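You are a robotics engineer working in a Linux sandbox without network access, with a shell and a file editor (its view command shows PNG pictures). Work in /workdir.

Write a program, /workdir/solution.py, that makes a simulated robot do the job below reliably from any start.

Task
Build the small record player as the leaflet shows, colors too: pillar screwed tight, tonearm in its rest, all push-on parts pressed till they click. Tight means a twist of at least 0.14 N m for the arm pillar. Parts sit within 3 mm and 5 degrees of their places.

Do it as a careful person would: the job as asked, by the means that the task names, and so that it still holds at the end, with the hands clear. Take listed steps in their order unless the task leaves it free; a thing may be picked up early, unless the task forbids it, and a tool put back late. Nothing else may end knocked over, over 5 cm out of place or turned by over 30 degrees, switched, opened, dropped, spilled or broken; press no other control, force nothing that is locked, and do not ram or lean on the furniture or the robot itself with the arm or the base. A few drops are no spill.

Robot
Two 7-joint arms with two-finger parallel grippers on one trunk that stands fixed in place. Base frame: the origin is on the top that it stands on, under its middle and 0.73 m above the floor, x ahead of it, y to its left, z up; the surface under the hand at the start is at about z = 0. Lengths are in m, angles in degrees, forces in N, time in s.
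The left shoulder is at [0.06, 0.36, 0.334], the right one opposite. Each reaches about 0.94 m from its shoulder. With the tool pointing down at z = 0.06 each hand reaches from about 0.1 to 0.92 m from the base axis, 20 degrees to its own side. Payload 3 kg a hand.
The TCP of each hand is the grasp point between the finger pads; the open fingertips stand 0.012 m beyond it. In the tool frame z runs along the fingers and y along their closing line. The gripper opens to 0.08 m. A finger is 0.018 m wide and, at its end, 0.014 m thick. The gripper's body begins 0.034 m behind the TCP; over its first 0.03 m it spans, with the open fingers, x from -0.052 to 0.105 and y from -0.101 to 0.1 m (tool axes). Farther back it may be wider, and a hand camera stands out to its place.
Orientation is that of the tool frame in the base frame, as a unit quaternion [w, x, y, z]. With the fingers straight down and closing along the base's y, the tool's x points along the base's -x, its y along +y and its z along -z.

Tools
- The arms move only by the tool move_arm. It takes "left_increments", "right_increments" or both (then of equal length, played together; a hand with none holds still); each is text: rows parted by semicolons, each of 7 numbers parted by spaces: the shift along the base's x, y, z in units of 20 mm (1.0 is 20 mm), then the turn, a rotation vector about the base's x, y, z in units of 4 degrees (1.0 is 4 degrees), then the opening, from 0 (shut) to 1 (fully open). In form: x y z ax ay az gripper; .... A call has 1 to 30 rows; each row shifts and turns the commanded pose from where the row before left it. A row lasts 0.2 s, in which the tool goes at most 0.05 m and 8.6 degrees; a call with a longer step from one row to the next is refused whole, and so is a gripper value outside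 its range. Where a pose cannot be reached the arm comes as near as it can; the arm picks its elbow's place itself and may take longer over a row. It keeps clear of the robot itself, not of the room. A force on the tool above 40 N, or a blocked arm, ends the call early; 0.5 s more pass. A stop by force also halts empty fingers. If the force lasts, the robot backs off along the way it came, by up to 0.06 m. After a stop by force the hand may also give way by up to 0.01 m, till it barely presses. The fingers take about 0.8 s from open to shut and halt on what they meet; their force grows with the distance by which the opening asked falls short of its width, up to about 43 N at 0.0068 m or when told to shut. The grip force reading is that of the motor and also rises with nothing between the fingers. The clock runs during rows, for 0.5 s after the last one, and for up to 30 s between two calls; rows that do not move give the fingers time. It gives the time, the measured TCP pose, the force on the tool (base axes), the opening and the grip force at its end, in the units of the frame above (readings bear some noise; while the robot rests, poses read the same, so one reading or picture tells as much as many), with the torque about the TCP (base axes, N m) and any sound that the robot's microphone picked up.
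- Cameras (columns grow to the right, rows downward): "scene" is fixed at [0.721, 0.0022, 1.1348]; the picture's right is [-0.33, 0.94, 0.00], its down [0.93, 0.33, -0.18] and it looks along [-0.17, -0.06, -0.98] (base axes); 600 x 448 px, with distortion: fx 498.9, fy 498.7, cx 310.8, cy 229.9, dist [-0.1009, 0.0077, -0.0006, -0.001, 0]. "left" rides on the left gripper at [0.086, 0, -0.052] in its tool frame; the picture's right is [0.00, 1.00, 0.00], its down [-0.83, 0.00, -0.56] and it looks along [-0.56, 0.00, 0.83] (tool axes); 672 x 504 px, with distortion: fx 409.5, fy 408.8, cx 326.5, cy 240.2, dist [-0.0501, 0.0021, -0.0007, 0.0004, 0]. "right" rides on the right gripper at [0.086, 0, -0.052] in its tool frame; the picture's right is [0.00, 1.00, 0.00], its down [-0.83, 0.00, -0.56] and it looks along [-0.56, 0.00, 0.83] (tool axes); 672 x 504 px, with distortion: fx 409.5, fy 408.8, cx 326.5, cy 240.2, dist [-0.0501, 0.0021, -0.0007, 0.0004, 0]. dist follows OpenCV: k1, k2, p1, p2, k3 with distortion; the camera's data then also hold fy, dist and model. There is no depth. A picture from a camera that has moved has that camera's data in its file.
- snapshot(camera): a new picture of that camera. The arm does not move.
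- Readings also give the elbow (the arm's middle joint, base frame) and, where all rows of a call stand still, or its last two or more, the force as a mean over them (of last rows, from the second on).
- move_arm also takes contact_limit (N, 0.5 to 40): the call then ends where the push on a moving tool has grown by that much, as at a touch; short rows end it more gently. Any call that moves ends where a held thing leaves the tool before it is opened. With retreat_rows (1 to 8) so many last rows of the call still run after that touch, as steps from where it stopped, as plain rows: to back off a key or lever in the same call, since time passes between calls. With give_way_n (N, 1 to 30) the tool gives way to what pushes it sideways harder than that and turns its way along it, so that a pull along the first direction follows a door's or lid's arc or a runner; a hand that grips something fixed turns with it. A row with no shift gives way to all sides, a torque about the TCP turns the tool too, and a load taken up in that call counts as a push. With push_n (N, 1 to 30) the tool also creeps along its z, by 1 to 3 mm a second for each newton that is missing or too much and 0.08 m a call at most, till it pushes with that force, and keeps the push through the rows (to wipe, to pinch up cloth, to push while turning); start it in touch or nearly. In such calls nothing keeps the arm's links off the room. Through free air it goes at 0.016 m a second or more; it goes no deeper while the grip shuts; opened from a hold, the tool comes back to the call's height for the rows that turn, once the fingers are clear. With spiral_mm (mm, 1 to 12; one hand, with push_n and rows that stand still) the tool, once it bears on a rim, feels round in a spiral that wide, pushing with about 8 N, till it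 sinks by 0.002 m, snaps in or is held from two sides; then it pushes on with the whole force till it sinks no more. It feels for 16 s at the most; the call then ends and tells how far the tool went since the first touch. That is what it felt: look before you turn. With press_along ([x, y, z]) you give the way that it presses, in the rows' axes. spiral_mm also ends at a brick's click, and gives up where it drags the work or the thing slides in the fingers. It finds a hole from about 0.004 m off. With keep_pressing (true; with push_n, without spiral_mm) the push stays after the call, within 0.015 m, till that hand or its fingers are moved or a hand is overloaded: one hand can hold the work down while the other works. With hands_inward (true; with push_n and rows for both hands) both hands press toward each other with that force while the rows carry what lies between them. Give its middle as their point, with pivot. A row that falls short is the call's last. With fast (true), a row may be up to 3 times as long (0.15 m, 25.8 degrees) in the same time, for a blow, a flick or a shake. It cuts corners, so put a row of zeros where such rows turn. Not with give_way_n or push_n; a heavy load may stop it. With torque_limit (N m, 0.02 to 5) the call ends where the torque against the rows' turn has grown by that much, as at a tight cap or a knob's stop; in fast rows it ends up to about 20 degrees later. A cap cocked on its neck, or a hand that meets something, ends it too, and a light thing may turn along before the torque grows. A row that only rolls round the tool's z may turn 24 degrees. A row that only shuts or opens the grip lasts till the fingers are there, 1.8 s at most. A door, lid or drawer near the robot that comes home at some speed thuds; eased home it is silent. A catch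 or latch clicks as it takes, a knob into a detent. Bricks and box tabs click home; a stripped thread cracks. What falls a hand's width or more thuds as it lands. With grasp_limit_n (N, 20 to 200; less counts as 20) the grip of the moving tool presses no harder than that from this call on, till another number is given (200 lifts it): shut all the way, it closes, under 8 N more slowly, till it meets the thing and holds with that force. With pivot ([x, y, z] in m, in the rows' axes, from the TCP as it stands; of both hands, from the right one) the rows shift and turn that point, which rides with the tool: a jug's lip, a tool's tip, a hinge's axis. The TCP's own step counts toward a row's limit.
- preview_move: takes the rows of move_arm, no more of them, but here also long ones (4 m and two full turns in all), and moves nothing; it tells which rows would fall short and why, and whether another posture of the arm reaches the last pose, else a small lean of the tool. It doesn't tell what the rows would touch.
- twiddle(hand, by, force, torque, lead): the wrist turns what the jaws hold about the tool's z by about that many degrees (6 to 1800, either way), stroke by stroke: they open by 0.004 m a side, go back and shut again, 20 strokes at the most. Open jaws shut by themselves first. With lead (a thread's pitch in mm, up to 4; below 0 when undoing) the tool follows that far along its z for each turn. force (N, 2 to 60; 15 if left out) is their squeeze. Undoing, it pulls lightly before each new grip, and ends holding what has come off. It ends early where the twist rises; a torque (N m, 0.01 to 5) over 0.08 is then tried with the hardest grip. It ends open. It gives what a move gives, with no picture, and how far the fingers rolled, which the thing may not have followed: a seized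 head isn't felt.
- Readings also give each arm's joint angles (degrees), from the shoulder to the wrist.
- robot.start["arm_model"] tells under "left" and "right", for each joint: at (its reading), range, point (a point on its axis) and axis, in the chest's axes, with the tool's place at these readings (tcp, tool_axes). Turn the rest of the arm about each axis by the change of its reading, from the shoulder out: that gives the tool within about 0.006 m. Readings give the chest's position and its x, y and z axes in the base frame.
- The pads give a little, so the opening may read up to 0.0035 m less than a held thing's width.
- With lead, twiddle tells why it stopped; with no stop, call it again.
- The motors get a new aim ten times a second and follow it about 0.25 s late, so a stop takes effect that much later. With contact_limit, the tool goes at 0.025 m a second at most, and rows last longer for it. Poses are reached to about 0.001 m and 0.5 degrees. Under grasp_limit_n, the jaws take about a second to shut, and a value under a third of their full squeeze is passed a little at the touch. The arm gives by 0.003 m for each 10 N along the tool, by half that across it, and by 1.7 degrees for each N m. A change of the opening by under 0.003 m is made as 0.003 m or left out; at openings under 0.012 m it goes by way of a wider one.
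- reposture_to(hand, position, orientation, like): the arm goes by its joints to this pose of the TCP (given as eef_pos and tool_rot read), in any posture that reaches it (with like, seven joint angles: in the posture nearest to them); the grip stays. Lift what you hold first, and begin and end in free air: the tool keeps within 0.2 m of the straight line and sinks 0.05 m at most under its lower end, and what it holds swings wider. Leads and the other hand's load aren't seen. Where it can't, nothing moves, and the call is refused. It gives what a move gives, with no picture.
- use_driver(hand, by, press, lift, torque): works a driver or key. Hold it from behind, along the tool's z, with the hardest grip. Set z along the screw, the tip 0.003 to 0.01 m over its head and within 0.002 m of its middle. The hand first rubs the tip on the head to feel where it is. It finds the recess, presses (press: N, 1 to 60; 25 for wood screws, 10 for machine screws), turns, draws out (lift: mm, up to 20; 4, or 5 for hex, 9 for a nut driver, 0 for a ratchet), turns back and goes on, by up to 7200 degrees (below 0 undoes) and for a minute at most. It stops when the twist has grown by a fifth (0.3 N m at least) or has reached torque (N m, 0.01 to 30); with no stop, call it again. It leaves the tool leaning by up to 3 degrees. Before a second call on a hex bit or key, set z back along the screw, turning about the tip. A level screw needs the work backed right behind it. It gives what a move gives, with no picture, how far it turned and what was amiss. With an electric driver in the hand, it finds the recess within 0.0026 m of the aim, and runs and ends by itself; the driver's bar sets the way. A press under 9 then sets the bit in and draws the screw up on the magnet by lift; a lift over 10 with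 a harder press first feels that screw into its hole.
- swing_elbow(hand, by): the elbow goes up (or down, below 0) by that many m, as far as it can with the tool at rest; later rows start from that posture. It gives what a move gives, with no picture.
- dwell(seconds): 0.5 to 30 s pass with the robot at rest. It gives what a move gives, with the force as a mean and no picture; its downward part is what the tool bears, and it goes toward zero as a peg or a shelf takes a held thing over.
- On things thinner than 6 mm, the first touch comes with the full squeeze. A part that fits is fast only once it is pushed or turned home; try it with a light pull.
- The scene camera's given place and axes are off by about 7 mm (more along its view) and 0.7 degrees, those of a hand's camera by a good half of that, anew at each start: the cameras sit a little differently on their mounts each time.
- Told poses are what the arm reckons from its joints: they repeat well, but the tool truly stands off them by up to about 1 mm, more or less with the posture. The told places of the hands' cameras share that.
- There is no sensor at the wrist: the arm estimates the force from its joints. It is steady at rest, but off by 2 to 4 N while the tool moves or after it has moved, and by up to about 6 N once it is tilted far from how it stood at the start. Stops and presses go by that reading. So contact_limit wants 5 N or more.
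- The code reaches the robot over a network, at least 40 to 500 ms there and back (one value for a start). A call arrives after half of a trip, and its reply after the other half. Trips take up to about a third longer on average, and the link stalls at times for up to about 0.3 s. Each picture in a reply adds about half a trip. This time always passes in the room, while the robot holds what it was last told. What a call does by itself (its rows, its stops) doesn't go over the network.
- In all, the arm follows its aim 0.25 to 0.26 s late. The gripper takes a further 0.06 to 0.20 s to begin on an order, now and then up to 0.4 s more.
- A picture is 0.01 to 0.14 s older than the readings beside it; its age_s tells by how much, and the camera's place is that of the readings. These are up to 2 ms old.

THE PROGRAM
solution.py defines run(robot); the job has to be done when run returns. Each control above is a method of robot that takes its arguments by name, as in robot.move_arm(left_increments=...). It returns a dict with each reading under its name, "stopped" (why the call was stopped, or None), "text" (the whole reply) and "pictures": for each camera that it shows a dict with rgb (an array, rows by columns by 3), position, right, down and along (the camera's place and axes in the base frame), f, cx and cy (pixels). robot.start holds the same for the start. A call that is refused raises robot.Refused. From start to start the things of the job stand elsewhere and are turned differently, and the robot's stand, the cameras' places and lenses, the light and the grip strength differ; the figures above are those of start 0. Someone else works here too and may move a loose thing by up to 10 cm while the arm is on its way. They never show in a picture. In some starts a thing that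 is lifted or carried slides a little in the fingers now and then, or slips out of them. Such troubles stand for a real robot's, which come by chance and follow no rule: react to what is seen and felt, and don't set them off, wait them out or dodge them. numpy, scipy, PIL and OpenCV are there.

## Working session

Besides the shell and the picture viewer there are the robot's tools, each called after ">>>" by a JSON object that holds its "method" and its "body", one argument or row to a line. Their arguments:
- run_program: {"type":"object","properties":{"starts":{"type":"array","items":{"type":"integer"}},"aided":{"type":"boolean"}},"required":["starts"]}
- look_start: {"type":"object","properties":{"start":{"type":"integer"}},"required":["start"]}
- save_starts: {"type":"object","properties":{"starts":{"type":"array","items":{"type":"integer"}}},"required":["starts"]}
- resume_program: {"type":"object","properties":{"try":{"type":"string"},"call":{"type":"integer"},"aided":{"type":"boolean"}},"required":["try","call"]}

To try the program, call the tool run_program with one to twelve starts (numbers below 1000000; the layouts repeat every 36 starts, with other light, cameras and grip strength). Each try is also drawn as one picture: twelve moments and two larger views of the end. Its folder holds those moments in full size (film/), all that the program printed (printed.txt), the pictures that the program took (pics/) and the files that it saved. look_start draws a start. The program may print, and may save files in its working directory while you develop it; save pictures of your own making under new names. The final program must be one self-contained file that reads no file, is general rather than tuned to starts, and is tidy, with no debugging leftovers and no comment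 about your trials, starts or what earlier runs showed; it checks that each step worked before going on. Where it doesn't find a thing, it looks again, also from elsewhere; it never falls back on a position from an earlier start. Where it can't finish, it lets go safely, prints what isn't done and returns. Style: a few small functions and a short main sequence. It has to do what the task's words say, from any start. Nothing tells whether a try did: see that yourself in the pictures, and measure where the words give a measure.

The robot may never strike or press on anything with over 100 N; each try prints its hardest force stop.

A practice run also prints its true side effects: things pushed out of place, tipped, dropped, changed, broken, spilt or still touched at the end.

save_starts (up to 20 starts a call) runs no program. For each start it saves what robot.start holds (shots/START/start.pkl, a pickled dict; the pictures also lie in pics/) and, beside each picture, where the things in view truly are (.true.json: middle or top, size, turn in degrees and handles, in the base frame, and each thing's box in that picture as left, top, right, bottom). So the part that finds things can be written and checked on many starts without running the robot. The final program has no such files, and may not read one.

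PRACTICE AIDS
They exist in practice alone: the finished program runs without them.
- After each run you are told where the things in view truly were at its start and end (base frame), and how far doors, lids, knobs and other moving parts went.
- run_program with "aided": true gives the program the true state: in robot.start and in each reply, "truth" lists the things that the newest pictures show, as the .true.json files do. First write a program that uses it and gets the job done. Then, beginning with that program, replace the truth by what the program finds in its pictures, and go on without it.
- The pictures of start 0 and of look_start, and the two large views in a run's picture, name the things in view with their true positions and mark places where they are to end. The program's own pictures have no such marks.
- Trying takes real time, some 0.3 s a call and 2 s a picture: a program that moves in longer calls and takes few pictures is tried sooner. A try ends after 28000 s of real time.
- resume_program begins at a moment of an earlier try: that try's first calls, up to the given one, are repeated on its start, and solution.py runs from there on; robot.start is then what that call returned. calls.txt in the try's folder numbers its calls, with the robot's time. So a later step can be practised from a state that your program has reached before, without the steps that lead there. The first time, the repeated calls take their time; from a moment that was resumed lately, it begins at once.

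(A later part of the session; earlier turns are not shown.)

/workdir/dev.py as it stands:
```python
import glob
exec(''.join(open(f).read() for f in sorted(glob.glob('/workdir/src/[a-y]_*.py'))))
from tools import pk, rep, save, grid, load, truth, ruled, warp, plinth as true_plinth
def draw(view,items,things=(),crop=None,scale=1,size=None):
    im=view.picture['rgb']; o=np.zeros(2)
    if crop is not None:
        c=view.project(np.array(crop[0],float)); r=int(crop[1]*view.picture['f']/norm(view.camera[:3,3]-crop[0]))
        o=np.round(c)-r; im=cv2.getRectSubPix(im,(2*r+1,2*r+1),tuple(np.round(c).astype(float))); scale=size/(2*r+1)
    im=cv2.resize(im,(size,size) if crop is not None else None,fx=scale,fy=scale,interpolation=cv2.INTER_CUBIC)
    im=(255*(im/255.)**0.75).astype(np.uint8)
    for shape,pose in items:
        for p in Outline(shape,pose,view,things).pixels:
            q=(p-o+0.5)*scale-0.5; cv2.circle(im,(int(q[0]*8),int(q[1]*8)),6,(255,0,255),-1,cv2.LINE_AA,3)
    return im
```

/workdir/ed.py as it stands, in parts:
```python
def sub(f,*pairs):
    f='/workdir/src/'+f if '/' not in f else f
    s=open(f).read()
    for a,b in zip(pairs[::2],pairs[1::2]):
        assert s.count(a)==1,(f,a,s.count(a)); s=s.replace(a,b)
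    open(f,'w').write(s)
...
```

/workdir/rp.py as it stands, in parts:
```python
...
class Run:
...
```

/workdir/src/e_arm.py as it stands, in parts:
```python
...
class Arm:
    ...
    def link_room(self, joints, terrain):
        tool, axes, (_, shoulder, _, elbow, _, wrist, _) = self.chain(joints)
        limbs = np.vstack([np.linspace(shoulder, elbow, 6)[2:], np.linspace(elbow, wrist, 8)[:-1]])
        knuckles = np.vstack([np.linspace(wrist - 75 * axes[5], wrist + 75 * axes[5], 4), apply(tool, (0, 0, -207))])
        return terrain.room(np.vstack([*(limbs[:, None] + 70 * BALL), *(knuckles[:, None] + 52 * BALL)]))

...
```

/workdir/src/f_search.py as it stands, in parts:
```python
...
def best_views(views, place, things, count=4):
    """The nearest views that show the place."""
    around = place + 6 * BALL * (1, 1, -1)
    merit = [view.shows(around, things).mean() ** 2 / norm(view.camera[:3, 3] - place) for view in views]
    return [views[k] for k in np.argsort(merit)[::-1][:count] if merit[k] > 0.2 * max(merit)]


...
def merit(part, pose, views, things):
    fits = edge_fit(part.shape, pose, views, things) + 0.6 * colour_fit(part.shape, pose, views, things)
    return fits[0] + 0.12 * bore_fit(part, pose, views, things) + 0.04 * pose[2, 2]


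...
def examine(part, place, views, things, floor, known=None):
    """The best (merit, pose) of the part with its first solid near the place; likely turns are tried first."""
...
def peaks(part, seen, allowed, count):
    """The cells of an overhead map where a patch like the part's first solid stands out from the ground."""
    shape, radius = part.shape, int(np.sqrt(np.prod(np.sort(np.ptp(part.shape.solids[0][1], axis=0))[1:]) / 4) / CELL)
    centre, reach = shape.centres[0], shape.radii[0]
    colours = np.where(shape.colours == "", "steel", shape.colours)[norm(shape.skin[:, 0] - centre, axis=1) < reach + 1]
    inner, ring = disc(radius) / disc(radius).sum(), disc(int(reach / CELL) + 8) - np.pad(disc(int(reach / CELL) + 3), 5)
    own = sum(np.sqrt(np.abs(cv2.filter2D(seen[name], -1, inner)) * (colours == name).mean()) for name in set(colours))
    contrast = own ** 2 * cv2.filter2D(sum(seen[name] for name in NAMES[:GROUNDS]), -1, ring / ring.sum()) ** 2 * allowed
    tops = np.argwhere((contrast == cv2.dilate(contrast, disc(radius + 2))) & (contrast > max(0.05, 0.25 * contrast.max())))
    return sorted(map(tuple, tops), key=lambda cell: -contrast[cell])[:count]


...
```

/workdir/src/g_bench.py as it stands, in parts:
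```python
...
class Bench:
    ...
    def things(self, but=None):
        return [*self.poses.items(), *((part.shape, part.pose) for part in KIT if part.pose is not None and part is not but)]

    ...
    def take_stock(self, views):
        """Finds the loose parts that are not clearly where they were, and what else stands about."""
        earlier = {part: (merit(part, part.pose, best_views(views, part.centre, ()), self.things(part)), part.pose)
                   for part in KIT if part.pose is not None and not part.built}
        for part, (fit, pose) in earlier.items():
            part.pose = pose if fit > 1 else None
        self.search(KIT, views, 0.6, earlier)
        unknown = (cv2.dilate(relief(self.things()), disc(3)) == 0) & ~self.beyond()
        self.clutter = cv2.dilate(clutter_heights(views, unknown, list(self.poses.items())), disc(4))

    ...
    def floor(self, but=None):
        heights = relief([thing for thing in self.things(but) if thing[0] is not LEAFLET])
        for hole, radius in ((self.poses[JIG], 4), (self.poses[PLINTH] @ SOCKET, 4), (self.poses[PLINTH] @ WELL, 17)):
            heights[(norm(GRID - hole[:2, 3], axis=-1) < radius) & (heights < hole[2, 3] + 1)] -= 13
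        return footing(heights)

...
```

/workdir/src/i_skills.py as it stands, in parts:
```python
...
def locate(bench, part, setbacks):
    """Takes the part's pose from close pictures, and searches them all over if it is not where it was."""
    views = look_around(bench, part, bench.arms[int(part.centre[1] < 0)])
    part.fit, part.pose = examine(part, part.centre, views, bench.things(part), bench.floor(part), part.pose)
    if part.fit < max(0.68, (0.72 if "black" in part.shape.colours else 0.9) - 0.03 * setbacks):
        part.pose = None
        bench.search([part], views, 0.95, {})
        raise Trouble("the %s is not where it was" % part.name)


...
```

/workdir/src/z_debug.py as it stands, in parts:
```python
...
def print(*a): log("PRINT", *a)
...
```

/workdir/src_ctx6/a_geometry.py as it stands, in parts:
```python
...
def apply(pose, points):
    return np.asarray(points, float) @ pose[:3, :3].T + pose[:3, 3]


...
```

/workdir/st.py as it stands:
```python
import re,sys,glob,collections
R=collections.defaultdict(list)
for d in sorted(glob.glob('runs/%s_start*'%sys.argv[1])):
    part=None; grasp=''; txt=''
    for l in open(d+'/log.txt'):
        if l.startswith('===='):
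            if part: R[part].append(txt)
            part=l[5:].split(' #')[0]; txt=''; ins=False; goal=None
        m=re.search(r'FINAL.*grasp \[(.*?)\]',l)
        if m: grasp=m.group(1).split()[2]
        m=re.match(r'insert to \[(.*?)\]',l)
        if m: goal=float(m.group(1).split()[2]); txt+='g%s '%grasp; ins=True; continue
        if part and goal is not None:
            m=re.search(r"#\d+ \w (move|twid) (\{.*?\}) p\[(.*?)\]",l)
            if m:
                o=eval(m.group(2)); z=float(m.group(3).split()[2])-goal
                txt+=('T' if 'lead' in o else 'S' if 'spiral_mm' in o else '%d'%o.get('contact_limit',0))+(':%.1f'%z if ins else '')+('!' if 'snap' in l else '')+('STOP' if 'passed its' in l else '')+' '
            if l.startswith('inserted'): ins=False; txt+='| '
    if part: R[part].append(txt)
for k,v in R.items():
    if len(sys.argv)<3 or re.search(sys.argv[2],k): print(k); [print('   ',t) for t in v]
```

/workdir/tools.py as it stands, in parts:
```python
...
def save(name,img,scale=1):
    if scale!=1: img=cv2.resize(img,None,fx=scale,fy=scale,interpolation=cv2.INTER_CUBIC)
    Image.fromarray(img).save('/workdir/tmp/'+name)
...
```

```bash
cd /workdir && export OMP_NUM_THREADS=1 OPENBLAS_NUM_THREADS=1; cp -r src src_ctx7; cat > e1.py <<'E'
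from ed import *
sub('f_search.py','(contrast > max(0.05, 0.25 * contrast.max())))','(contrast > np.clip(contrast.max(), 0.2, 1) / 4))')
sub('g_bench.py','''        earlier = {part: (merit(part, part.pose, best_views(views, part.centre, ()), self.things(part)), part.pose)
''','''        earlier = {part: examine(part, part.centre, views, self.things(part), self.floor(part), part.pose)
''','part.pose = pose if fit > 1 else None','part.fit, part.pose = fit, pose if fit > 1 else None')
sub('i_skills.py','(0.72 if "black" in part.shape.colours else 0.9)','(0.72 if part.shape.solids[0][0] == "black" else 0.9)')
sub('e_arm.py','''        knuckles = np.vstack([np.linspace(wrist - 75 * axes[5], wrist + 75 * axes[5], 4), apply(tool, (0, 0, -207))])
''','''        side_bar = np.linspace(wrist, elbow, 8)[1:4] + 80 * axes[5]
        knuckles = np.vstack([np.linspace(wrist - 75 * axes[5], wrist + 75 * axes[5], 4), side_bar, apply(tool, (0, 0, -207))])
''')
E
cat ed.py; python e1.py; diff -r src src_ctx7; cat t_plan.py
```

```text
def sub(f,*pairs):
    f='/workdir/src/'+f if '/' not in f else f
    s=open(f).read()
    for a,b in zip(pairs[::2],pairs[1::2]):
        assert s.count(a)==1,(f,a,s.count(a)); s=s.replace(a,b)
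    open(f,'w').write(s)
def cut(f,start,end,new):
    f='/workdir/src/'+f if '/' not in f else f
    s=open(f).read(); assert s.count(start)==1,(start,s.count(start)); i=s.index(start); j=s.index(end,i+1) if end else len(s)
    open(f,'w').write(s[:i]+new+s[j:])
diff -r src/e_arm.py src_ctx7/e_arm.py
93,94c93
<         side_bar = np.linspace(wrist, elbow, 8)[1:4] + 80 * axes[5]
<         knuckles = np.vstack([np.linspace(wrist - 75 * axes[5], wrist + 75 * axes[5], 4), side_bar, apply(tool, (0, 0, -207))])
---
>         knuckles = np.vstack([np.linspace(wrist - 75 * axes[5], wrist + 75 * axes[5], 4), apply(tool, (0, 0, -207))])
diff -r src/f_search.py src_ctx7/f_search.py
193c193
<     tops = np.argwhere((contrast == cv2.dilate(contrast, disc(radius + 2))) & (contrast > np.clip(contrast.max(), 0.2, 1) / 4))
---
>     tops = np.argwhere((contrast == cv2.dilate(contrast, disc(radius + 2))) & (contrast > max(0.05, 0.25 * contrast.max())))
diff -r src/g_bench.py src_ctx7/g_bench.py
102c102
<         earlier = {part: examine(part, part.centre, views, self.things(part), self.floor(part), part.pose)
---
>         earlier = {part: (merit(part, part.pose, best_views(views, part.centre, ()), self.things(part)), part.pose)
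105c105
<             part.fit, part.pose = fit, pose if fit > 1 else None
---
>             part.pose = pose if fit > 1 else None
diff -r src/i_skills.py src_ctx7/i_skills.py
17c17
<     if part.fit < max(0.68, (0.72 if part.shape.solids[0][0] == "black" else 0.9) - 0.03 * setbacks):
---
>     if part.fit < max(0.68, (0.72 if "black" in part.shape.colours else 0.9) - 0.03 * setbacks):
from sv import *
class Rob: pass
def bench_of(s):
    r=Rob(); r.start=load(s%36); b=Bench(r)
    V,T,B,L,views,things,floor,seen,free=scene(s); _,_,P=pickle.load(open('tmp/found%d.pkl'%s,'rb'))
    b.poses=dict(things)
    for p in KIT: p.pose,p.built=P[p.name],False
    f='tmp/clut%d.pkl'%s
    if not os.path.exists(f): pickle.dump(cv2.dilate(clutter_heights(views,(cv2.dilate(relief(b.things()),disc(3))==0)&~b.beyond(),things),disc(4)),open(f,'wb'))
    b.clutter=pickle.load(open(f,'rb')); return b
def one(s):
    b=bench_of(s); msg=''; T0=time.time()
    for p in KIT:
        if p.pose is None: msg+=' [%s unseen]'%p.name; continue
        steps=[]; t0=time.time(); tl=tilt(p.pose)
        for k in range(5):
            plan=plan_for(b,p)
            if plan is None: steps.append('NONE'); break
            ter=b.terrain(p); a,e=p.pose@plan.grasp.tool,plan.goal@plan.grasp.tool
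            steps.append('%s%s%d>%d r%d,%d w%.0f'%(plan.arm.name[0],'=' if plan.host is PLINTH else '|' if plan.goal[2,2]>.9 else '_' if plan.goal[2,2]>-.9 else 'v',180-tilt(a),180-tilt(e),ter.hand_room(a,plan.grasp.width+7),ter.hand_room(e,plan.grasp.width+7),plan.grasp.worth))
            if plan.host is PLINTH: break
            p.pose=plan.goal
        if len(steps)>1 or 'NONE' in steps or ' r0' in steps[0] or VERB: msg+=' [%s %d: %s]'%(p.name.split()[-1],tl,' '.join(steps if VERB or ' r0' in steps[-1] or steps[-1][1]!='=' else steps[:-1]))
        p.built=True; p.pose=b.poses[PLINTH]@p.seat
    print(s,'%.0fs'%(time.time()-T0),msg,flush=True)
VERB=len(sys.argv)==2
if __name__=='__main__':
    from multiprocessing import Pool
    with Pool(2) as p: p.map(one,[int(a) for a in sys.argv[1:]] or STARTS,1)
```

```bash
cd /workdir && export OMP_NUM_THREADS=1 OPENBLAS_NUM_THREADS=1; rm -f tmp/*.png; python - <<'E'
from rp import *
r=Run('016_start156')
for a in r.b.arms: print(a.name,a.zero,a.limits[6]); print(a.axes.round(2))
ims=[cv2.imread(f)[...,::-1] for f in ('runs/016_start156/film/00_0s.png','runs/016_start156/film/08_1384s.png')]
print(ims[0].shape); save('a.png',np.hstack(ims))
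E
(python t_plan.py > tmp/plan7.txt 2>&1 &)
```

```text
left [  3.41  -0.5   -0.47 121.72   0.    58.74   2.92] [-209.  119.]
[[ 0.    0.   -1.  ]
 [ 0.06  1.    0.  ]
 [ 0.01 -0.   -1.  ]
 [ 0.05  1.   -0.  ]
 [-0.85  0.04  0.52]
 [ 0.05  1.    0.  ]
 [-0.    0.    1.  ]]
right [ 11.69  -9.96   5.4  126.66   1.27  63.2   16.42] [-209.  119.]
[[ 0.    0.    1.  ]
 [-0.2   0.98  0.  ]
 [-0.17 -0.04  0.98]
 [-0.29  0.96 -0.02]
 [ 0.86  0.25 -0.45]
 [-0.28  0.96  0.  ]
 [ 0.    0.   -1.  ]]
(400, 640, 3)
```

View /workdir/tmp/a.png

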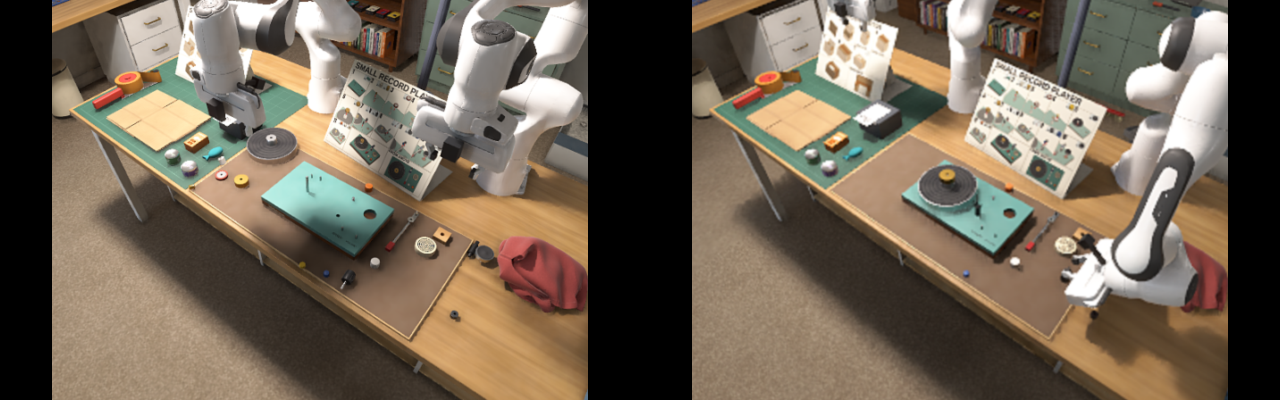

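```bash
cd /workdir && export OMP_NUM_THREADS=1 OPENBLAS_NUM_THREADS=1; pkill -f t_plan.py; python - <<'E'
from ed import *
sub('e_arm.py','[1:4] + 80 * axes[5]','[1:4] - 80 * self.side * axes[5]')
E
timeout 570 python t_plan.py > tmp/plan7.txt 2>&1; grep -c . tmp/plan7.txt; grep -E "NONE|Error|unseen" tmp/plan7.txt | cut -c1-300
```

```text
34
```

```bash
cd /workdir && cat > x_urge.py <<'E'
_press = press
def press(arm, tool, needs_click):
    if not (len(arm.load) and needs_click): _press(arm, tool, needs_click)
E
./mk x_urge.py
```

```text
1431 solution.py
```

>>> {"method": "run_program", "body": {
  "starts": [197,198,199,200,201,202,203,205,207,208],
  "aided": true
}}

```text
start 197: the program ran to its end; ended at 2396 s after 972 calls; force stops 0; side effects: none; picture: runs/017_start197/film.png
truly, at the start (base frame, m): idler wheel middle [0.756, -0.318, 0.014], turned -81.0 degrees; bearing bush middle [0.413, 0.068, 0.02], turned 34.0 degrees; player platter middle [0.489, -0.247, 0.031], turned 90.0 degrees; record weight middle [0.664, -0.32, 0.018], turned 65.0 degrees; kit tonearm middle [0.497, 0.272, 0.02], turned 90.0 degrees; counterweight middle [0.47, 0.444, 0.016], turned -87.0 degrees; speaker unit middle [0.538, 0.51, 0.013], turned -53.0 degrees; motor pulley middle [0.756, -0.176, 0.016], turned -72.0 degrees; idler cap middle [0.708, 0.119, 0.014], turned -65.0 degrees; arm pillar middle [0.667, 0.323, 0.023], turned -55.0 degrees; arm rest middle [0.429, 0.432, 0.017], turned -87.0 degrees; pivot cap middle [0.591, 0.323, 0.016], turned -172.0 degrees; speaker grille middle [0.716, 0.408, 0.018], turned 91.0 degrees; ribbed knob middle [0.669, 0.278, 0.019], turned 24.0 degrees; ribbed knob middle [0.454, 0.333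, 0.019], turned -88.0 degrees; player plinth middle [0.566, 0.05, 0.058], turned 90.0 degrees
truly, at the end (base frame, m): player platter middle [0.566, -0.022, 0.07], turned 87.0 degrees; record weight middle [0.566, -0.023, 0.101], turned 95.0 degrees; kit tonearm middle [0.497, 0.272, 0.02], turned 90.0 degrees; counterweight middle [0.47, 0.444, 0.016], turned -87.0 degrees; arm pillar middle [0.511, 0.106, 0.073], turned 51.0 degrees; arm rest middle [0.427, 0.493, 0.008], turned 85.0 degrees; pivot cap middle [0.591, 0.323, 0.016], turned -172.0 degrees; speaker grille middle [0.526, 0.175, 0.054], turned 91.0 degrees; ribbed knob middle [0.621, 0.147, 0.055], turned 26.0 degrees; ribbed knob middle [0.621, 0.193, 0.055], turned -83.0 degrees; carton leaflet middle [0.241, -0.78, 0.135], turned 90.0 degrees; red shorts middle [0.396, 0.629, 0.034], its own corners (two of the hem, then the upper outer ends) [[0.442, 0.619, 0.001], [0.433, 0.748, 0.001], [0.329, 0.748, 0.005], [0.303, 0.599, 0.002]], the middle of its top edge [0.376, 0.705, 0.001], 18% lying open; address label middle [0.46, -0.46, 0.077], turned 90.0 degrees; label feeder middle [0.434, -0.46, 0.04], turned 90.0 degrees; small brown carton back top flap middle [0.501, -0.69, 0.013], turned to 0.0 degrees (shut 90.0, open 0.0); small brown carton back wall middle [0.59, -0.69, 0.013], turned to 178.0 degrees (shut 90.0, open 0.0)
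truly, parts that move: small brown carton back top flap turns from 90 (shut) to 0 (open) degrees: 0 at the start, 0 to 0 on the way, 0 at the end; small brown carton back wall turns from 90 (shut) to 0 (open) degrees: 178 at the start, 178 to 178 on the way, 178 at the end
not built: ['arm rest', 'tonearm', 'counterweight', 'pivot cap']

start 198: the program ran to its end; ended at 1887 s after 887 calls; force stops 0; side effects: none; picture: runs/017_start198/film.png
truly, at the start (base frame, m): idler wheel middle [0.707, -0.098, 0.014], turned -63.0 degrees; bearing bush middle [0.568, -0.24, 0.02], turned 93.0 degrees; player platter middle [0.439, -0.297, 0.031], turned 90.0 degrees; record weight middle [0.581, -0.338, 0.018], turned 23.0 degrees; kit tonearm middle [0.492, 0.271, 0.02], turned -176.0 degrees; counterweight middle [0.428, 0.409, 0.009], turned 179.0 degrees; speaker unit middle [0.652, 0.353, 0.022], turned 173.0 degrees; motor pulley middle [0.726, -0.393, 0.007], turned 4.0 degrees; idler cap middle [0.38, -0.104, 0.014], turned -26.0 degrees; arm pillar middle [0.37, 0.14, 0.023], turned -156.0 degrees; arm rest middle [0.551, 0.399, 0.017], turned 20.0 degrees; pivot cap middle [0.709, 0.38, 0.016], turned -2.0 degrees; speaker grille middle [0.334, 0.293, 0.015], turned -135.0 degrees; ribbed knob middle [0.652, 0.169, 0.019], turned -66.0 degrees; ribbed knob middle [0.693, 0.23, 0.019], turned 134.0 degrees; player plinth middle [0.516, 0.0, 0.058], turned 90.0 degrees
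truly, at the end (base frame, m): player platter middle [0.515, -0.072, 0.07], turned 90.0 degrees; record weight middle [0.515, -0.072, 0.101], turned 49.0 degrees; kit tonearm middle [0.504, 0.056, 0.085], turned 91.0 degrees; counterweight middle [0.428, 0.055, 0.088], turned 77.0 degrees; arm pillar middle [0.461, 0.056, 0.073], turned 9.0 degrees; arm rest middle [0.536, 0.056, 0.061], turned 89.0 degrees; pivot cap middle [0.461, 0.056, 0.098], turned -6.0 degrees; speaker grille middle [0.476, 0.125, 0.054], turned -120.0 degrees; ribbed knob middle [0.571, 0.097, 0.055], turned -3.0 degrees; ribbed knob middle [0.571, 0.143, 0.055], turned 139.0 degrees; address label middle [0.41, -0.51, 0.077], turned 90.0 degrees; red shorts middle [0.346, 0.579, 0.034], its own corners (two of the hem, then the upper outer ends) [[0.392, 0.569, 0.001], [0.383, 0.698, 0.001], [0.279, 0.697, 0.005], [0.253, 0.549, 0.002]], the middle of its top edge [0.326, 0.655, 0.001], 18% lying open; label feeder middle [0.384, -0.51, 0.04], turned 90.0 degrees; carton leaflet middle [0.191, -0.83, 0.135], turned 90.0 degrees; small brown carton right top flap middle [0.455, -0.71, 0.006], turned to -0.0 degrees (shut 90.0, open 0.0); small brown carton back top flap middle [0.451, -0.74, 0.013], turned to 0.0 degrees (shut 90.0, open 0.0)
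truly, parts that move: small brown carton right top flap turns from 90 (shut) to 0 (open) degrees: -0 at the start, -0 to -0 on the way, -0 at the end; small brown carton back top flap turns from 90 (shut) to 0 (open) degrees: 0 at the start, 0 to 0 on the way, 0 at the end

start 199: the program ran to its end; ended at 1996 s after 871 calls; force stops 0; side effects: none; picture: runs/017_start199/film.png
truly, at the start (base frame, m): idler wheel middle [0.698, -0.313, 0.014], turned -172.0 degrees; bearing bush middle [0.658, 0.018, 0.02], turned -103.0 degrees; player platter middle [0.439, -0.297, 0.031], turned 90.0 degrees; record weight middle [0.622, -0.36, 0.018], turned 33.0 degrees; kit tonearm middle [0.378, 0.063, 0.02], turned -7.0 degrees; counterweight middle [0.633, 0.358, 0.016], turned -161.0 degrees; speaker unit middle [0.419, 0.386, 0.022], turned -80.0 degrees; motor pulley middle [0.582, -0.249, 0.016], turned -168.0 degrees; idler cap middle [0.68, -0.1, 0.014], turned -149.0 degrees; arm pillar middle [0.699, 0.093, 0.023], turned 149.0 degrees; pivot cap middle [0.681, 0.286, 0.016], turned 135.0 degrees; speaker grille middle [0.521, 0.479, 0.009], turned 45.0 degrees; ribbed knob middle [0.537, 0.241, 0.019], turned -10.0 degrees; ribbed knob middle [0.713, 0.35, 0.019], turned -39.0 degrees; player plinth middle [0.516, 0.0, 0.058], turned 90.0 degrees; brown project board middle [0.531, 0.0, 0.012], turned 90.0 degrees
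truly, at the end (base frame, m): player platter middle [0.514, -0.072, 0.07], turned -160.0 degrees; record weight middle [0.515, -0.073, 0.101], turned 45.0 degrees; kit tonearm middle [0.503, 0.055, 0.085], turned 90.0 degrees; counterweight middle [0.428, 0.055, 0.088], turned 167.0 degrees; arm pillar middle [0.46, 0.056, 0.073], turned -51.0 degrees; arm rest middle [0.535, 0.055, 0.061], turned 89.0 degrees; pivot cap middle [0.46, 0.056, 0.098], turned 134.0 degrees; speaker grille middle [0.475, 0.124, 0.054], turned 47.0 degrees; ribbed knob middle [0.57, 0.096, 0.055], turned -10.0 degrees; ribbed knob middle [0.57, 0.142, 0.055], turned -43.0 degrees; address label middle [0.41, -0.51, 0.077], turned 90.0 degrees; red shorts middle [0.346, 0.579, 0.034], its own corners (two of the hem, then the upper outer ends) [[0.392, 0.569, 0.001], [0.383, 0.698, 0.001], [0.279, 0.697, 0.005], [0.253, 0.549, 0.002]], the middle of its top edge [0.326, 0.655, 0.001], 18% lying open; label feeder middle [0.384, -0.51, 0.04], turned 90.0 degrees; carton leaflet middle [0.191, -0.83, 0.135], turned 90.0 degrees; small brown carton right top flap middle [0.455, -0.71, 0.006], turned to -0.0 degrees (shut 90.0, open 0.0); small brown carton back top flap middle [0.451, -0.74, 0.013], turned to 0.0 degrees (shut 90.0, open 0.0)
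truly, parts that move: small brown carton right top flap turns from 90 (shut) to 0 (open) degrees: -0 at the start, -0 to -0 on the way, -0 at the end; small brown carton back top flap turns from 90 (shut) to 0 (open) degrees: 0 at the start, 0 to 0 on the way, 0 at the end

start 200: the program ran to its end; ended at 1535 s after 800 calls; force stops 1, the hardest at 43 N; side effects: none; picture: runs/017_start200/film.png
truly, at the start (base frame, m): idler wheel middle [0.702, -0.223, 0.014], turned -163.0 degrees; bearing bush middle [0.673, -0.064, 0.02], turned 58.0 degrees; player platter middle [0.439, -0.297, 0.031], turned 90.0 degrees; record weight middle [0.571, -0.361, 0.018], turned 108.0 degrees; kit tonearm middle [0.447, 0.222, 0.02], turned 90.0 degrees; counterweight middle [0.501, 0.368, 0.016], turned 164.0 degrees; speaker unit middle [0.605, 0.349, 0.022], turned 180.0 degrees; motor pulley middle [0.627, -0.197, 0.016], turned -30.0 degrees; idler cap middle [0.629, -0.373, 0.014], turned -37.0 degrees; arm pillar middle [0.692, 0.099, 0.023], turned 27.0 degrees; arm rest middle [0.697, 0.323, 0.017], turned -90.0 degrees; pivot cap middle [0.711, 0.366, 0.016], turned -31.0 degrees; speaker grille middle [0.583, 0.464, 0.009], turned 92.0 degrees; ribbed knob middle [0.645, 0.222, 0.019], turned 169.0 degrees; ribbed knob middle [0.669, -0.013, 0.019], turned 123.0 degrees; player plinth middle [0.516, 0.0, 0.058], turned 90.0 degrees
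truly, at the end (base frame, m): player platter middle [0.515, -0.072, 0.07], turned 85.0 degrees; record weight middle [0.516, -0.073, 0.101], turned 112.0 degrees; kit tonearm middle [0.503, 0.056, 0.085], turned 91.0 degrees; counterweight middle [0.428, 0.055, 0.088], turned -66.0 degrees; arm pillar middle [0.461, 0.056, 0.073], turned 22.0 degrees; arm rest middle [0.536, 0.056, 0.061], turned -90.0 degrees; pivot cap middle [0.461, 0.056, 0.099], turned -36.0 degrees; speaker grille middle [0.476, 0.125, 0.054], turned 92.0 degrees; ribbed knob middle [0.571, 0.097, 0.055], turned 180.0 degrees; ribbed knob middle [0.571, 0.143, 0.055], turned 164.0 degrees; address label middle [0.41, -0.51, 0.077], turned 90.0 degrees; red shorts middle [0.346, 0.579, 0.034], its own corners (two of the hem, then the upper outer ends) [[0.392, 0.569, 0.001], [0.383, 0.698, 0.001], [0.279, 0.697, 0.005], [0.253, 0.549, 0.002]], the middle of its top edge [0.326, 0.655, 0.001], 18% lying open; label feeder middle [0.384, -0.51, 0.04], turned 90.0 degrees; carton leaflet middle [0.191, -0.83, 0.135], turned 90.0 degrees; small brown carton right top flap middle [0.455, -0.71, 0.006], turned to -0.0 degrees (shut 90.0, open 0.0); small brown carton back top flap middle [0.451, -0.74, 0.013], turned to 0.0 degrees (shut 90.0, open 0.0)
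truly, parts that move: small brown carton right top flap turns from 90 (shut) to 0 (open) degrees: -0 at the start, -0 to -0 on the way, -0 at the end; small brown carton back top flap turns from 90 (shut) to 0 (open) degrees: 0 at the start, 0 to 0 on the way, 0 at the end

start 201: the program ran to its end; ended at 1515 s after 808 calls; force stops 0; side effects: none; picture: runs/017_start201/film.png
truly, at the start (base frame, m): idler wheel middle [0.628, -0.171, 0.014], turned 94.0 degrees; bearing bush middle [0.758, -0.1, 0.02], turned -1.0 degrees; player platter middle [0.489, -0.247, 0.031], turned 90.0 degrees; record weight middle [0.742, -0.324, 0.018], turned -30.0 degrees; kit tonearm middle [0.423, -0.026, 0.02], turned 12.0 degrees; counterweight middle [0.687, 0.43, 0.016], turned 34.0 degrees; speaker unit middle [0.406, 0.459, 0.019], turned -147.0 degrees; motor pulley middle [0.646, -0.338, 0.016], turned -166.0 degrees; idler cap middle [0.665, -0.286, 0.014], turned -145.0 degrees; arm pillar middle [0.446, 0.276, 0.023], turned -143.0 degrees; arm rest middle [0.382, 0.345, 0.012], turned 54.0 degrees; pivot cap middle [0.757, 0.238, 0.016], turned -5.0 degrees; speaker grille middle [0.544, 0.474, 0.014], turned -136.0 degrees; ribbed knob middle [0.571, 0.26, 0.019], turned -43.0 degrees; ribbed knob middle [0.746, 0.29, 0.019], turned 102.0 degrees; player plinth middle [0.566, 0.05, 0.058], turned 90.0 degrees
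truly, at the end (base frame, m): player platter middle [0.566, -0.021, 0.07], turned 91.0 degrees; record weight middle [0.566, -0.022, 0.101], turned -11.0 degrees; kit tonearm middle [0.554, 0.106, 0.085], turned 90.0 degrees; counterweight middle [0.479, 0.106, 0.088], turned 35.0 degrees; arm pillar middle [0.511, 0.106, 0.073], turned 6.0 degrees; arm rest middle [0.586, 0.106, 0.061], turned -90.0 degrees; pivot cap middle [0.511, 0.106, 0.098], turned -2.0 degrees; speaker grille middle [0.526, 0.175, 0.054], turned -178.0 degrees; ribbed knob middle [0.621, 0.147, 0.055], turned -46.0 degrees; ribbed knob middle [0.621, 0.193, 0.055], turned 102.0 degrees; carton leaflet middle [0.241, -0.78, 0.135], turned 90.0 degrees; red shorts middle [0.396, 0.629, 0.034], its own corners (two of the hem, then the upper outer ends) [[0.442, 0.619, 0.001], [0.433, 0.748, 0.001], [0.329, 0.747, 0.005], [0.303, 0.599, 0.002]], the middle of its top edge [0.376, 0.705, 0.001], 18% lying open; address label middle [0.46, -0.46, 0.077], turned 90.0 degrees; label feeder middle [0.434, -0.46, 0.04], turned 90.0 degrees; small brown carton back top flap middle [0.501, -0.69, 0.013], turned to 0.0 degrees (shut 90.0, open 0.0); small brown carton right top flap middle [0.505, -0.66, 0.006], turned to -0.0 degrees (shut 90.0, open 0.0)
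truly, parts that move: small brown carton back top flap turns from 90 (shut) to 0 (open) degrees: 0 at the start, 0 to 0 on the way, 0 at the end; small brown carton right top flap turns from 90 (shut) to 0 (open) degrees: -0 at the start, -0 to -0 on the way, -0 at the end

start 202: the program ran to its end; ended at 1794 s after 883 calls; force stops 0; side effects: none; picture: runs/017_start202/film.png
truly, at the start (base frame, m): idler wheel middle [0.657, -0.262, 0.014], turned 116.0 degrees; bearing bush middle [0.652, -0.091, 0.02], turned 54.0 degrees; player platter middle [0.439, -0.397, 0.031], turned 90.0 degrees; record weight middle [0.688, -0.187, 0.018], turned 84.0 degrees; kit tonearm middle [0.391, 0.113, 0.02], turned 178.0 degrees; counterweight middle [0.42, 0.287, 0.016], turned -42.0 degrees; speaker unit middle [0.504, 0.222, 0.022], turned 105.0 degrees; motor pulley middle [0.64, -0.164, 0.016], turned 174.0 degrees; idler cap middle [0.644, -0.047, 0.014], turned 30.0 degrees; arm pillar middle [0.707, 0.139, 0.023], turned 17.0 degrees; arm rest middle [0.623, 0.23, 0.017], turned 164.0 degrees; speaker grille middle [0.338, 0.293, 0.014], turned 35.0 degrees; ribbed knob middle [0.645, 0.084, 0.019], turned 65.0 degrees; ribbed knob middle [0.589, 0.146, 0.019], turned -172.0 degrees; player plinth middle [0.516, -0.1, 0.058], turned 90.0 degrees; brown project board middle [0.531, -0.1, 0.012], turned 90.0 degrees
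truly, at the end (base frame, m): player platter middle [0.516, -0.172, 0.07], turned 96.0 degrees; record weight middle [0.516, -0.172, 0.101], turned 84.0 degrees; kit tonearm middle [0.504, -0.044, 0.085], turned 91.0 degrees; counterweight middle [0.428, -0.044, 0.088], turned -76.0 degrees; arm pillar middle [0.461, -0.044, 0.073], turned 77.0 degrees; arm rest middle [0.536, -0.044, 0.061], turned -93.0 degrees; pivot cap middle [0.461, -0.044, 0.098], turned -180.0 degrees; speaker grille middle [0.476, 0.025, 0.054], turned 29.0 degrees; ribbed knob middle [0.571, -0.003, 0.055], turned 126.0 degrees; ribbed knob middle [0.571, 0.043, 0.055], turned -174.0 degrees; address label middle [0.41, -0.61, 0.077], turned 90.0 degrees; label feeder middle [0.384, -0.61, 0.04], turned 90.0 degrees; red shorts middle [0.346, 0.479, 0.034], its own corners (two of the hem, then the upper outer ends) [[0.392, 0.469, 0.001], [0.383, 0.598, 0.001], [0.279, 0.597, 0.005], [0.253, 0.449, 0.002]], the middle of its top edge [0.326, 0.555, 0.001], 18% lying open; treat box middle [0.552, -0.655, 0.018], turned 93.0 degrees; toy fish middle [0.553, -0.565, 0.013], turned 175.0 degrees; small brown carton right top flap middle [0.455, -0.81, 0.006], turned to -0.0 degrees (shut 90.0, open 0.0)
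truly, parts that move: small brown carton right top flap turns from 90 (shut) to 0 (open) degrees: -0 at the start, -0 to -0 on the way, -0 at the end

start 203: the program ran to its end; ended at 1787 s after 886 calls; force stops 2, the hardest at 42 N; side effects: none; picture: runs/017_start203/film.png
truly, at the start (base frame, m): idler wheel middle [0.715, -0.054, 0.014], turned -87.0 degrees; bearing bush middle [0.621, -0.28, 0.02], turned 107.0 degrees; player platter middle [0.489, -0.197, 0.031], turned 90.0 degrees; record weight middle [0.672, -0.275, 0.018], turned -3.0 degrees; kit tonearm middle [0.497, 0.322, 0.02], turned 90.0 degrees; counterweight middle [0.598, 0.425, 0.016], turned 132.0 degrees; speaker unit middle [0.7, 0.573, 0.013], turned -87.0 degrees; motor pulley middle [0.742, -0.29, 0.016], turned -82.0 degrees; idler cap middle [0.748, -0.117, 0.014], turned -141.0 degrees; arm pillar middle [0.427, 0.18, 0.023], turned -165.0 degrees; arm rest middle [0.647, 0.417, 0.017], turned 130.0 degrees; pivot cap middle [0.673, 0.372, 0.016], turned 39.0 degrees; speaker grille middle [0.377, 0.407, 0.014], turned 137.0 degrees; ribbed knob middle [0.641, 0.32, 0.019], turned 90.0 degrees; ribbed knob middle [0.702, 0.139, 0.019], turned 24.0 degrees; player plinth middle [0.566, 0.1, 0.058], turned 90.0 degrees
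truly, at the end (base frame, m): player platter middle [0.566, 0.029, 0.07], turned 70.0 degrees; record weight middle [0.566, 0.029, 0.101], turned 22.0 degrees; kit tonearm middle [0.554, 0.157, 0.085], turned 91.0 degrees; counterweight middle [0.478, 0.155, 0.088], turned 132.0 degrees; arm pillar middle [0.511, 0.156, 0.073], turned -15.0 degrees; arm rest middle [0.586, 0.156, 0.061], turned -90.0 degrees; pivot cap middle [0.511, 0.156, 0.099], turned 39.0 degrees; speaker grille middle [0.526, 0.225, 0.054], turned -168.0 degrees; ribbed knob middle [0.621, 0.197, 0.055], turned 103.0 degrees; ribbed knob middle [0.621, 0.243, 0.055], turned 46.0 degrees; carton leaflet middle [0.241, -0.73, 0.135], turned 90.0 degrees; red shorts middle [0.396, 0.679, 0.034], its own corners (two of the hem, then the upper outer ends) [[0.442, 0.669, 0.001], [0.433, 0.798, 0.001], [0.329, 0.797, 0.005], [0.303, 0.649, 0.002]], the middle of its top edge [0.376, 0.755, 0.001], 18% lying open; address label middle [0.46, -0.41, 0.077], turned 90.0 degrees; small brown carton back top flap middle [0.501, -0.64, 0.013], turned to 0.0 degrees (shut 90.0, open 0.0); label feeder middle [0.434, -0.41, 0.04], turned 90.0 degrees; small brown carton front top flap middle [0.501, -0.79, 0.004], turned to 0.0 degrees (shut 90.0, open 0.0)
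truly, parts that move: small brown carton back top flap turns from 90 (shut) to 0 (open) degrees: 0 at the start, 0 to 0 on the way, 0 at the end; small brown carton front top flap turns from 90 (shut) to 0 (open) degrees: 0 at the start, 0 to 0 on the way, 0 at the end

start 205: the program ran to its end; ended at 1395 s after 752 calls; force stops 0; side effects: none; picture: runs/017_start205/film.png
truly, at the start (base frame, m): idler wheel middle [0.652, -0.373, 0.014], turned 133.0 degrees; bearing bush middle [0.361, -0.18, 0.02], turned 86.0 degrees; player platter middle [0.439, -0.297, 0.031], turned 90.0 degrees; record weight middle [0.703, -0.286, 0.018], turned -119.0 degrees; kit tonearm middle [0.447, 0.222, 0.02], turned 90.0 degrees; counterweight middle [0.673, 0.375, 0.016], turned -124.0 degrees; speaker unit middle [0.555, 0.411, 0.019], turned 105.0 degrees; motor pulley middle [0.658, -0.089, 0.016], turned -89.0 degrees; idler cap middle [0.681, 0.066, 0.014], turned 50.0 degrees; arm pillar middle [0.702, -0.004, 0.022], turned -100.0 degrees; arm rest middle [0.56, 0.35, 0.017], turned -17.0 degrees; pivot cap middle [0.54, 0.27, 0.016], turned -133.0 degrees; speaker grille middle [0.474, 0.379, 0.018], turned -6.0 degrees; ribbed knob middle [0.652, 0.176, 0.019], turned 101.0 degrees; ribbed knob middle [0.681, 0.112, 0.019], turned 75.0 degrees; player plinth middle [0.516, 0.0, 0.058], turned 90.0 degrees
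truly, at the end (base frame, m): player platter middle [0.516, -0.071, 0.07], turned 93.0 degrees; record weight middle [0.516, -0.071, 0.101], turned -121.0 degrees; kit tonearm middle [0.503, 0.057, 0.085], turned 90.0 degrees; counterweight middle [0.428, 0.056, 0.088], turned -118.0 degrees; arm pillar middle [0.46, 0.057, 0.073], turned -78.0 degrees; arm rest middle [0.535, 0.057, 0.061], turned -90.0 degrees; pivot cap middle [0.461, 0.056, 0.099], turned -152.0 degrees; speaker grille middle [0.475, 0.126, 0.054], turned -8.0 degrees; ribbed knob middle [0.57, 0.098, 0.055], turned 162.0 degrees; ribbed knob middle [0.57, 0.144, 0.055], turned 115.0 degrees; address label middle [0.41, -0.51, 0.077], turned 90.0 degrees; red shorts middle [0.346, 0.579, 0.034], its own corners (two of the hem, then the upper outer ends) [[0.392, 0.569, 0.001], [0.383, 0.698, 0.001], [0.279, 0.697, 0.005], [0.253, 0.549, 0.002]], the middle of its top edge [0.326, 0.655, 0.001], 18% lying open; label feeder middle [0.384, -0.51, 0.04], turned 90.0 degrees; carton leaflet middle [0.191, -0.83, 0.135], turned 90.0 degrees; small brown carton right top flap middle [0.455, -0.71, 0.006], turned to -0.0 degrees (shut 90.0, open 0.0); small brown carton back top flap middle [0.451, -0.74, 0.013], turned to 0.0 degrees (shut 90.0, open 0.0)
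truly, parts that move: small brown carton right top flap turns from 90 (shut) to 0 (open) degrees: -0 at the start, -0 to -0 on the way, -0 at the end; small brown carton back top flap turns from 90 (shut) to 0 (open) degrees: 0 at the start, 0 to 0 on the way, 0 at the end

start 207: the program ran to its end; ended at 1807 s after 855 calls; force stops 0; side effects: none; picture: runs/017_start207/film.png
truly, at the start (base frame, m): idler wheel middle [0.753, -0.037, 0.014], turned -126.0 degrees; bearing bush middle [0.439, -0.106, 0.02], turned -24.0 degrees; player platter middle [0.489, -0.247, 0.031], turned 90.0 degrees; record weight middle [0.747, -0.216, 0.018], turned -105.0 degrees; kit tonearm middle [0.432, 0.168, 0.02], turned -6.0 degrees; counterweight middle [0.587, 0.464, 0.007], turned 112.0 degrees; speaker unit middle [0.748, 0.462, 0.018], turned 33.0 degrees; motor pulley middle [0.693, -0.078, 0.016], turned -22.0 degrees; idler cap middle [0.708, -0.358, 0.009], turned -85.0 degrees; arm pillar middle [0.494, 0.285, 0.023], turned -52.0 degrees; arm rest middle [0.443, 0.41, 0.017], turned -102.0 degrees; pivot cap middle [0.63, 0.339, 0.016], turned -41.0 degrees; speaker grille middle [0.713, 0.365, 0.018], turned 45.0 degrees; ribbed knob middle [0.693, 0.207, 0.019], turned 9.0 degrees; ribbed knob middle [0.559, 0.298, 0.019], turned 105.0 degrees; player plinth middle [0.566, 0.05, 0.058], turned 90.0 degrees
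truly, at the end (base frame, m): player platter middle [0.565, -0.023, 0.07], turned 84.0 degrees; record weight middle [0.565, -0.023, 0.101], turned -106.0 degrees; kit tonearm middle [0.551, 0.105, 0.085], turned 91.0 degrees; counterweight middle [0.476, 0.103, 0.088], turned 171.0 degrees; arm pillar middle [0.508, 0.104, 0.073], turned -134.0 degrees; arm rest middle [0.583, 0.105, 0.061], turned -89.0 degrees; pivot cap middle [0.508, 0.104, 0.098], turned -41.0 degrees; speaker grille middle [0.522, 0.173, 0.054], turned 47.0 degrees; ribbed knob middle [0.617, 0.147, 0.055], turned 67.0 degrees; ribbed knob middle [0.617, 0.193, 0.055], turned 97.0 degrees; carton leaflet middle [0.241, -0.78, 0.135], turned 90.0 degrees; red shorts middle [0.396, 0.629, 0.034], its own corners (two of the hem, then the upper outer ends) [[0.442, 0.619, 0.001], [0.433, 0.748, 0.001], [0.329, 0.747, 0.005], [0.303, 0.599, 0.002]], the middle of its top edge [0.376, 0.705, 0.001], 18% lying open; address label middle [0.46, -0.46, 0.077], turned 90.0 degrees; label feeder middle [0.434, -0.46, 0.04], turned 90.0 degrees; small brown carton back top flap middle [0.501, -0.69, 0.013], turned to 0.0 degrees (shut 90.0, open 0.0); small brown carton right top flap middle [0.505, -0.66, 0.006], turned to -0.0 degrees (shut 90.0, open 0.0)
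truly, parts that move: small brown carton back top flap turns from 90 (shut) to 0 (open) degrees: 0 at the start, 0 to 0 on the way, 0 at the end; small brown carton right top flap turns from 90 (shut) to 0 (open) degrees: -0 at the start, -0 to -0 on the way, -0 at the end

start 208: the program ran to its end; ended at 1552 s after 779 calls; force stops 0; side effects: none; picture: runs/017_start208/film.png
truly, at the start (base frame, m): idler wheel middle [0.582, -0.168, 0.014], turned 72.0 degrees; bearing bush middle [0.646, -0.346, 0.02], turned -140.0 degrees; player platter middle [0.412, -0.278, 0.031], turned 98.0 degrees; record weight middle [0.692, -0.239, 0.018], turned 116.0 degrees; kit tonearm middle [0.45, 0.278, 0.02], turned 76.0 degrees; counterweight middle [0.651, 0.499, 0.007], turned 107.0 degrees; speaker unit middle [0.69, 0.394, 0.022], turned 12.0 degrees; motor pulley middle [0.692, -0.348, 0.016], turned 37.0 degrees; idler cap middle [0.599, -0.285, 0.014], turned 40.0 degrees; arm pillar middle [0.659, 0.046, 0.023], turned -96.0 degrees; arm rest middle [0.479, 0.37, 0.017], turned 59.0 degrees; pivot cap middle [0.634, 0.314, 0.016], turned 149.0 degrees; speaker grille middle [0.47, 0.453, 0.018], turned 97.0 degrees; ribbed knob middle [0.651, 0.223, 0.019], turned 2.0 degrees; ribbed knob middle [0.678, 0.27, 0.019], turned -116.0 degrees; player plinth middle [0.516, 0.05, 0.058], turned 90.0 degrees
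truly, at the end (base frame, m): player platter middle [0.516, -0.022, 0.07], turned 105.0 degrees; record weight middle [0.516, -0.021, 0.101], turned 117.0 degrees; kit tonearm middle [0.504, 0.106, 0.085], turned 89.0 degrees; counterweight middle [0.429, 0.107, 0.088], turned 118.0 degrees; arm pillar middle [0.461, 0.106, 0.073], turned -133.0 degrees; arm rest middle [0.536, 0.106, 0.061], turned -91.0 degrees; pivot cap middle [0.461, 0.106, 0.098], turned 148.0 degrees; speaker grille middle [0.476, 0.175, 0.054], turned 37.0 degrees; ribbed knob middle [0.571, 0.147, 0.055], turned 85.0 degrees; ribbed knob middle [0.571, 0.193, 0.055], turned -121.0 degrees; red shorts middle [0.346, 0.629, 0.034], its own corners (two of the hem, then the upper outer ends) [[0.392, 0.619, 0.001], [0.383, 0.748, 0.001], [0.279, 0.747, 0.005], [0.253, 0.599, 0.002]], the middle of its top edge [0.326, 0.705, 0.001], 18% lying open; address label middle [0.41, -0.46, 0.077], turned 90.0 degrees; carton leaflet middle [0.191, -0.78, 0.135], turned 90.0 degrees; label feeder middle [0.384, -0.46, 0.04], turned 90.0 degrees; small brown carton back top flap middle [0.451, -0.69, 0.013], turned to 0.0 degrees (shut 90.0, open 0.0); small brown carton back wall middle [0.54, -0.69, 0.013], turned to 178.0 degrees (shut 90.0, open 0.0)
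truly, parts that move: small brown carton back top flap turns from 90 (shut) to 0 (open) degrees: 0 at the start, 0 to 0 on the way, 0 at the end; small brown carton back wall turns from 90 (shut) to 0 (open) degrees: 178 at the start, 178 to 178 on the way, 178 at the end
```

```bash
cd /workdir; for d in runs/017_start*; do echo $d $(tail -1 $d/log.txt); grep -h -E "PRINT|FAILED|REFUSED|passed its|leant" $d/log.txt | sed -E 's/.*(passed its limit at [0-9]+ N).*/\1/' | cut -c1-130 | sort | uniq -c; done; python st.py 017 "pulley|cap|knob|rest|grille" | sed -E 's/g[0-9.]+ //' | awk '/^[a-z]/{printf "\n%s:",$0;next}{gsub(/^ +/,"");printf " [%s]",$0}'
```

```text
runs/017_start197 END wall 2537 cpu 399 calls 972 rss 363
      1 FAILED the arm rest could not be built in
      1 PRINT Trying again: the arm rest is not where it was
      2 PRINT Trying again: the fingers did not get the arm rest
      1 PRINT Trying again: the record weight is not where it was
     13 PRINT Trying again: there is no free way for the left arm
runs/017_start198 END wall 2209 cpu 156 calls 887 rss 360
      1    REFUSED reposture_to [523.3 332.9  96.5] it found no way there; nothing moved
runs/017_start199 END wall 2300 cpu 185 calls 871 rss 358
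      1 PRINT Trying again: the counterweight is not where it was
      1 PRINT Trying again: the hand met something on its way to the tonearm
      1 PRINT Trying again: the right arm did not get where it was sent: stopped (right hand): the held thing left the tool; the commanded
runs/017_start200 END wall 1670 cpu 122 calls 800 rss 365
      1 PRINT Trying again: the left arm did not get where it was sent: stopped (left hand): the held thing left the tool; the commanded p
      1 passed its limit at 43 N
runs/017_start201 END wall 1766 cpu 127 calls 808 rss 362
runs/017_start202 END wall 2091 cpu 149 calls 883 rss 359
      1 PRINT Trying again: the left arm did not get where it was sent: stopped in row 5 (left hand): the held thing left the tool; the co
runs/017_start203 END wall 2111 cpu 155 calls 886 rss 357
      1 PRINT Trying again: the arm rest is not where it was
      1 PRINT Trying again: the right arm did not get where it was sent: stopped in row 6 (right hand): the held thing left the tool; the 
      1 passed its limit at 40 N
      1 passed its limit at 42 N
runs/017_start205 END wall 1616 cpu 106 calls 752 rss 359
runs/017_start207 END wall 2088 cpu 134 calls 855 rss 360
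runs/017_start208 END wall 1761 cpu 119 calls 779 rss 350
      1    REFUSED reposture_to [406.1 371.3 108.1] it found no way there; nothing moved
      1 PRINT Trying again: the idler wheel is not where it was

motor pulley: [7:0.6 | 7 16! ] [7:12.4 S:0.3 | 7 16 26! ] [7:0.9 | 7 16 26! ] [7:0.9 | 7 16 26! ] [7:1.1 | 7 16 26! ] [7:1.2 | 7 16 26! ] [7:1.6 | 7 16 26! ] [7:0.7 | 7 16! ] [7:11.5 S:0.8 | 7 16! ] [7:0.8 | 7 16! ]
idler cap: [7:1.4 | 7 16! ] [7:1.7 | 7 16! ] [7:1.7 | 7 16 26! ] [7:1.5 | 7 16! ] [7:1.7 | 7 16! ] [7:1.5 | 7 16! ] [7:1.5 | 7 16 26! ] [7:4.5 S:1.9 | 7 16! ] [7:1.7 | 7 16 26! ] [7:1.6 | 7 16! ]
arm rest: [] [7:9.1 S:-1.6 | 7 16! ] [7:0.8 | 7 16! ] [7:0.9 | 7 16 26!STOP ] [7:1.1 | 7 16! ] [7:10.6 S:-1.3 | 7 16! ] [7:1.2 | 7 16 26!STOP ] [7:0.7 | 7 16! ] [7:0.6 | 7 16! ] [7:0.9 | 7 16! ]
orange knob: [7:1.0 | 7 16 26! ] [7:9.9 S:0.5 | 7 16! ] [7:8.3 S:-0.9 | 7 16 26! ] [7:0.9 | 7 16 26! ] [7:1.0 | 7 16 26! ] [7:1.0 | 7 16 26! ] [7:0.7 | 7 16 26! ] [7:0.5 | 7 16 26! ] [7:0.7 | 7 16! ] [7:1.0 | 7 16 26! ]
white knob: [7:0.8 | 7 16 26 35! ] [7:1.2 | 7 16! ] [7:10.3 S:0.8 | 7 16 26! ] [7:1.0 | 7 16 26! ] [7:0.8 | 7 16 26! ] [7:0.9 | 7 16 26! ] [7:0.4 | 7 16 26! ] [7:1.0 | 7 16 26! ] [7:10.1 S:1.3 | 7 16 26! ] [7:1.0 | 7 16 26! ]
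grille: [7:0.5 | 7 16 26! ] [7:2.1 | 7 16 26! ] [7:8.9 S:1.2 | 7 16 26! ] [7:0.3 | 7 16! ] [7:2.9 | 7 16 26! ] [7:0.6 | 7 16 26! ] [7:8.6 S:0.9 | 7 16 26! ] [7:1.1 | 7 16 26! ] [7:0.6 | 7 16 26! ] [7:1.2 | 7 16! ]
pivot cap: [7:0.1 | 7 16 26! ] [7:0.1 | 7 16 26! ] [7:0.2 | 7 16! ] [7:-0.1 | 7 16 26! ] [7:0.6 | 7 16 26! ] [7:0.6 | 7 16! ] [7:0.6 | 7 16! ] [7:0.1 | 7 16 26! ] [7:1.7 | 7 16 26! ]
```

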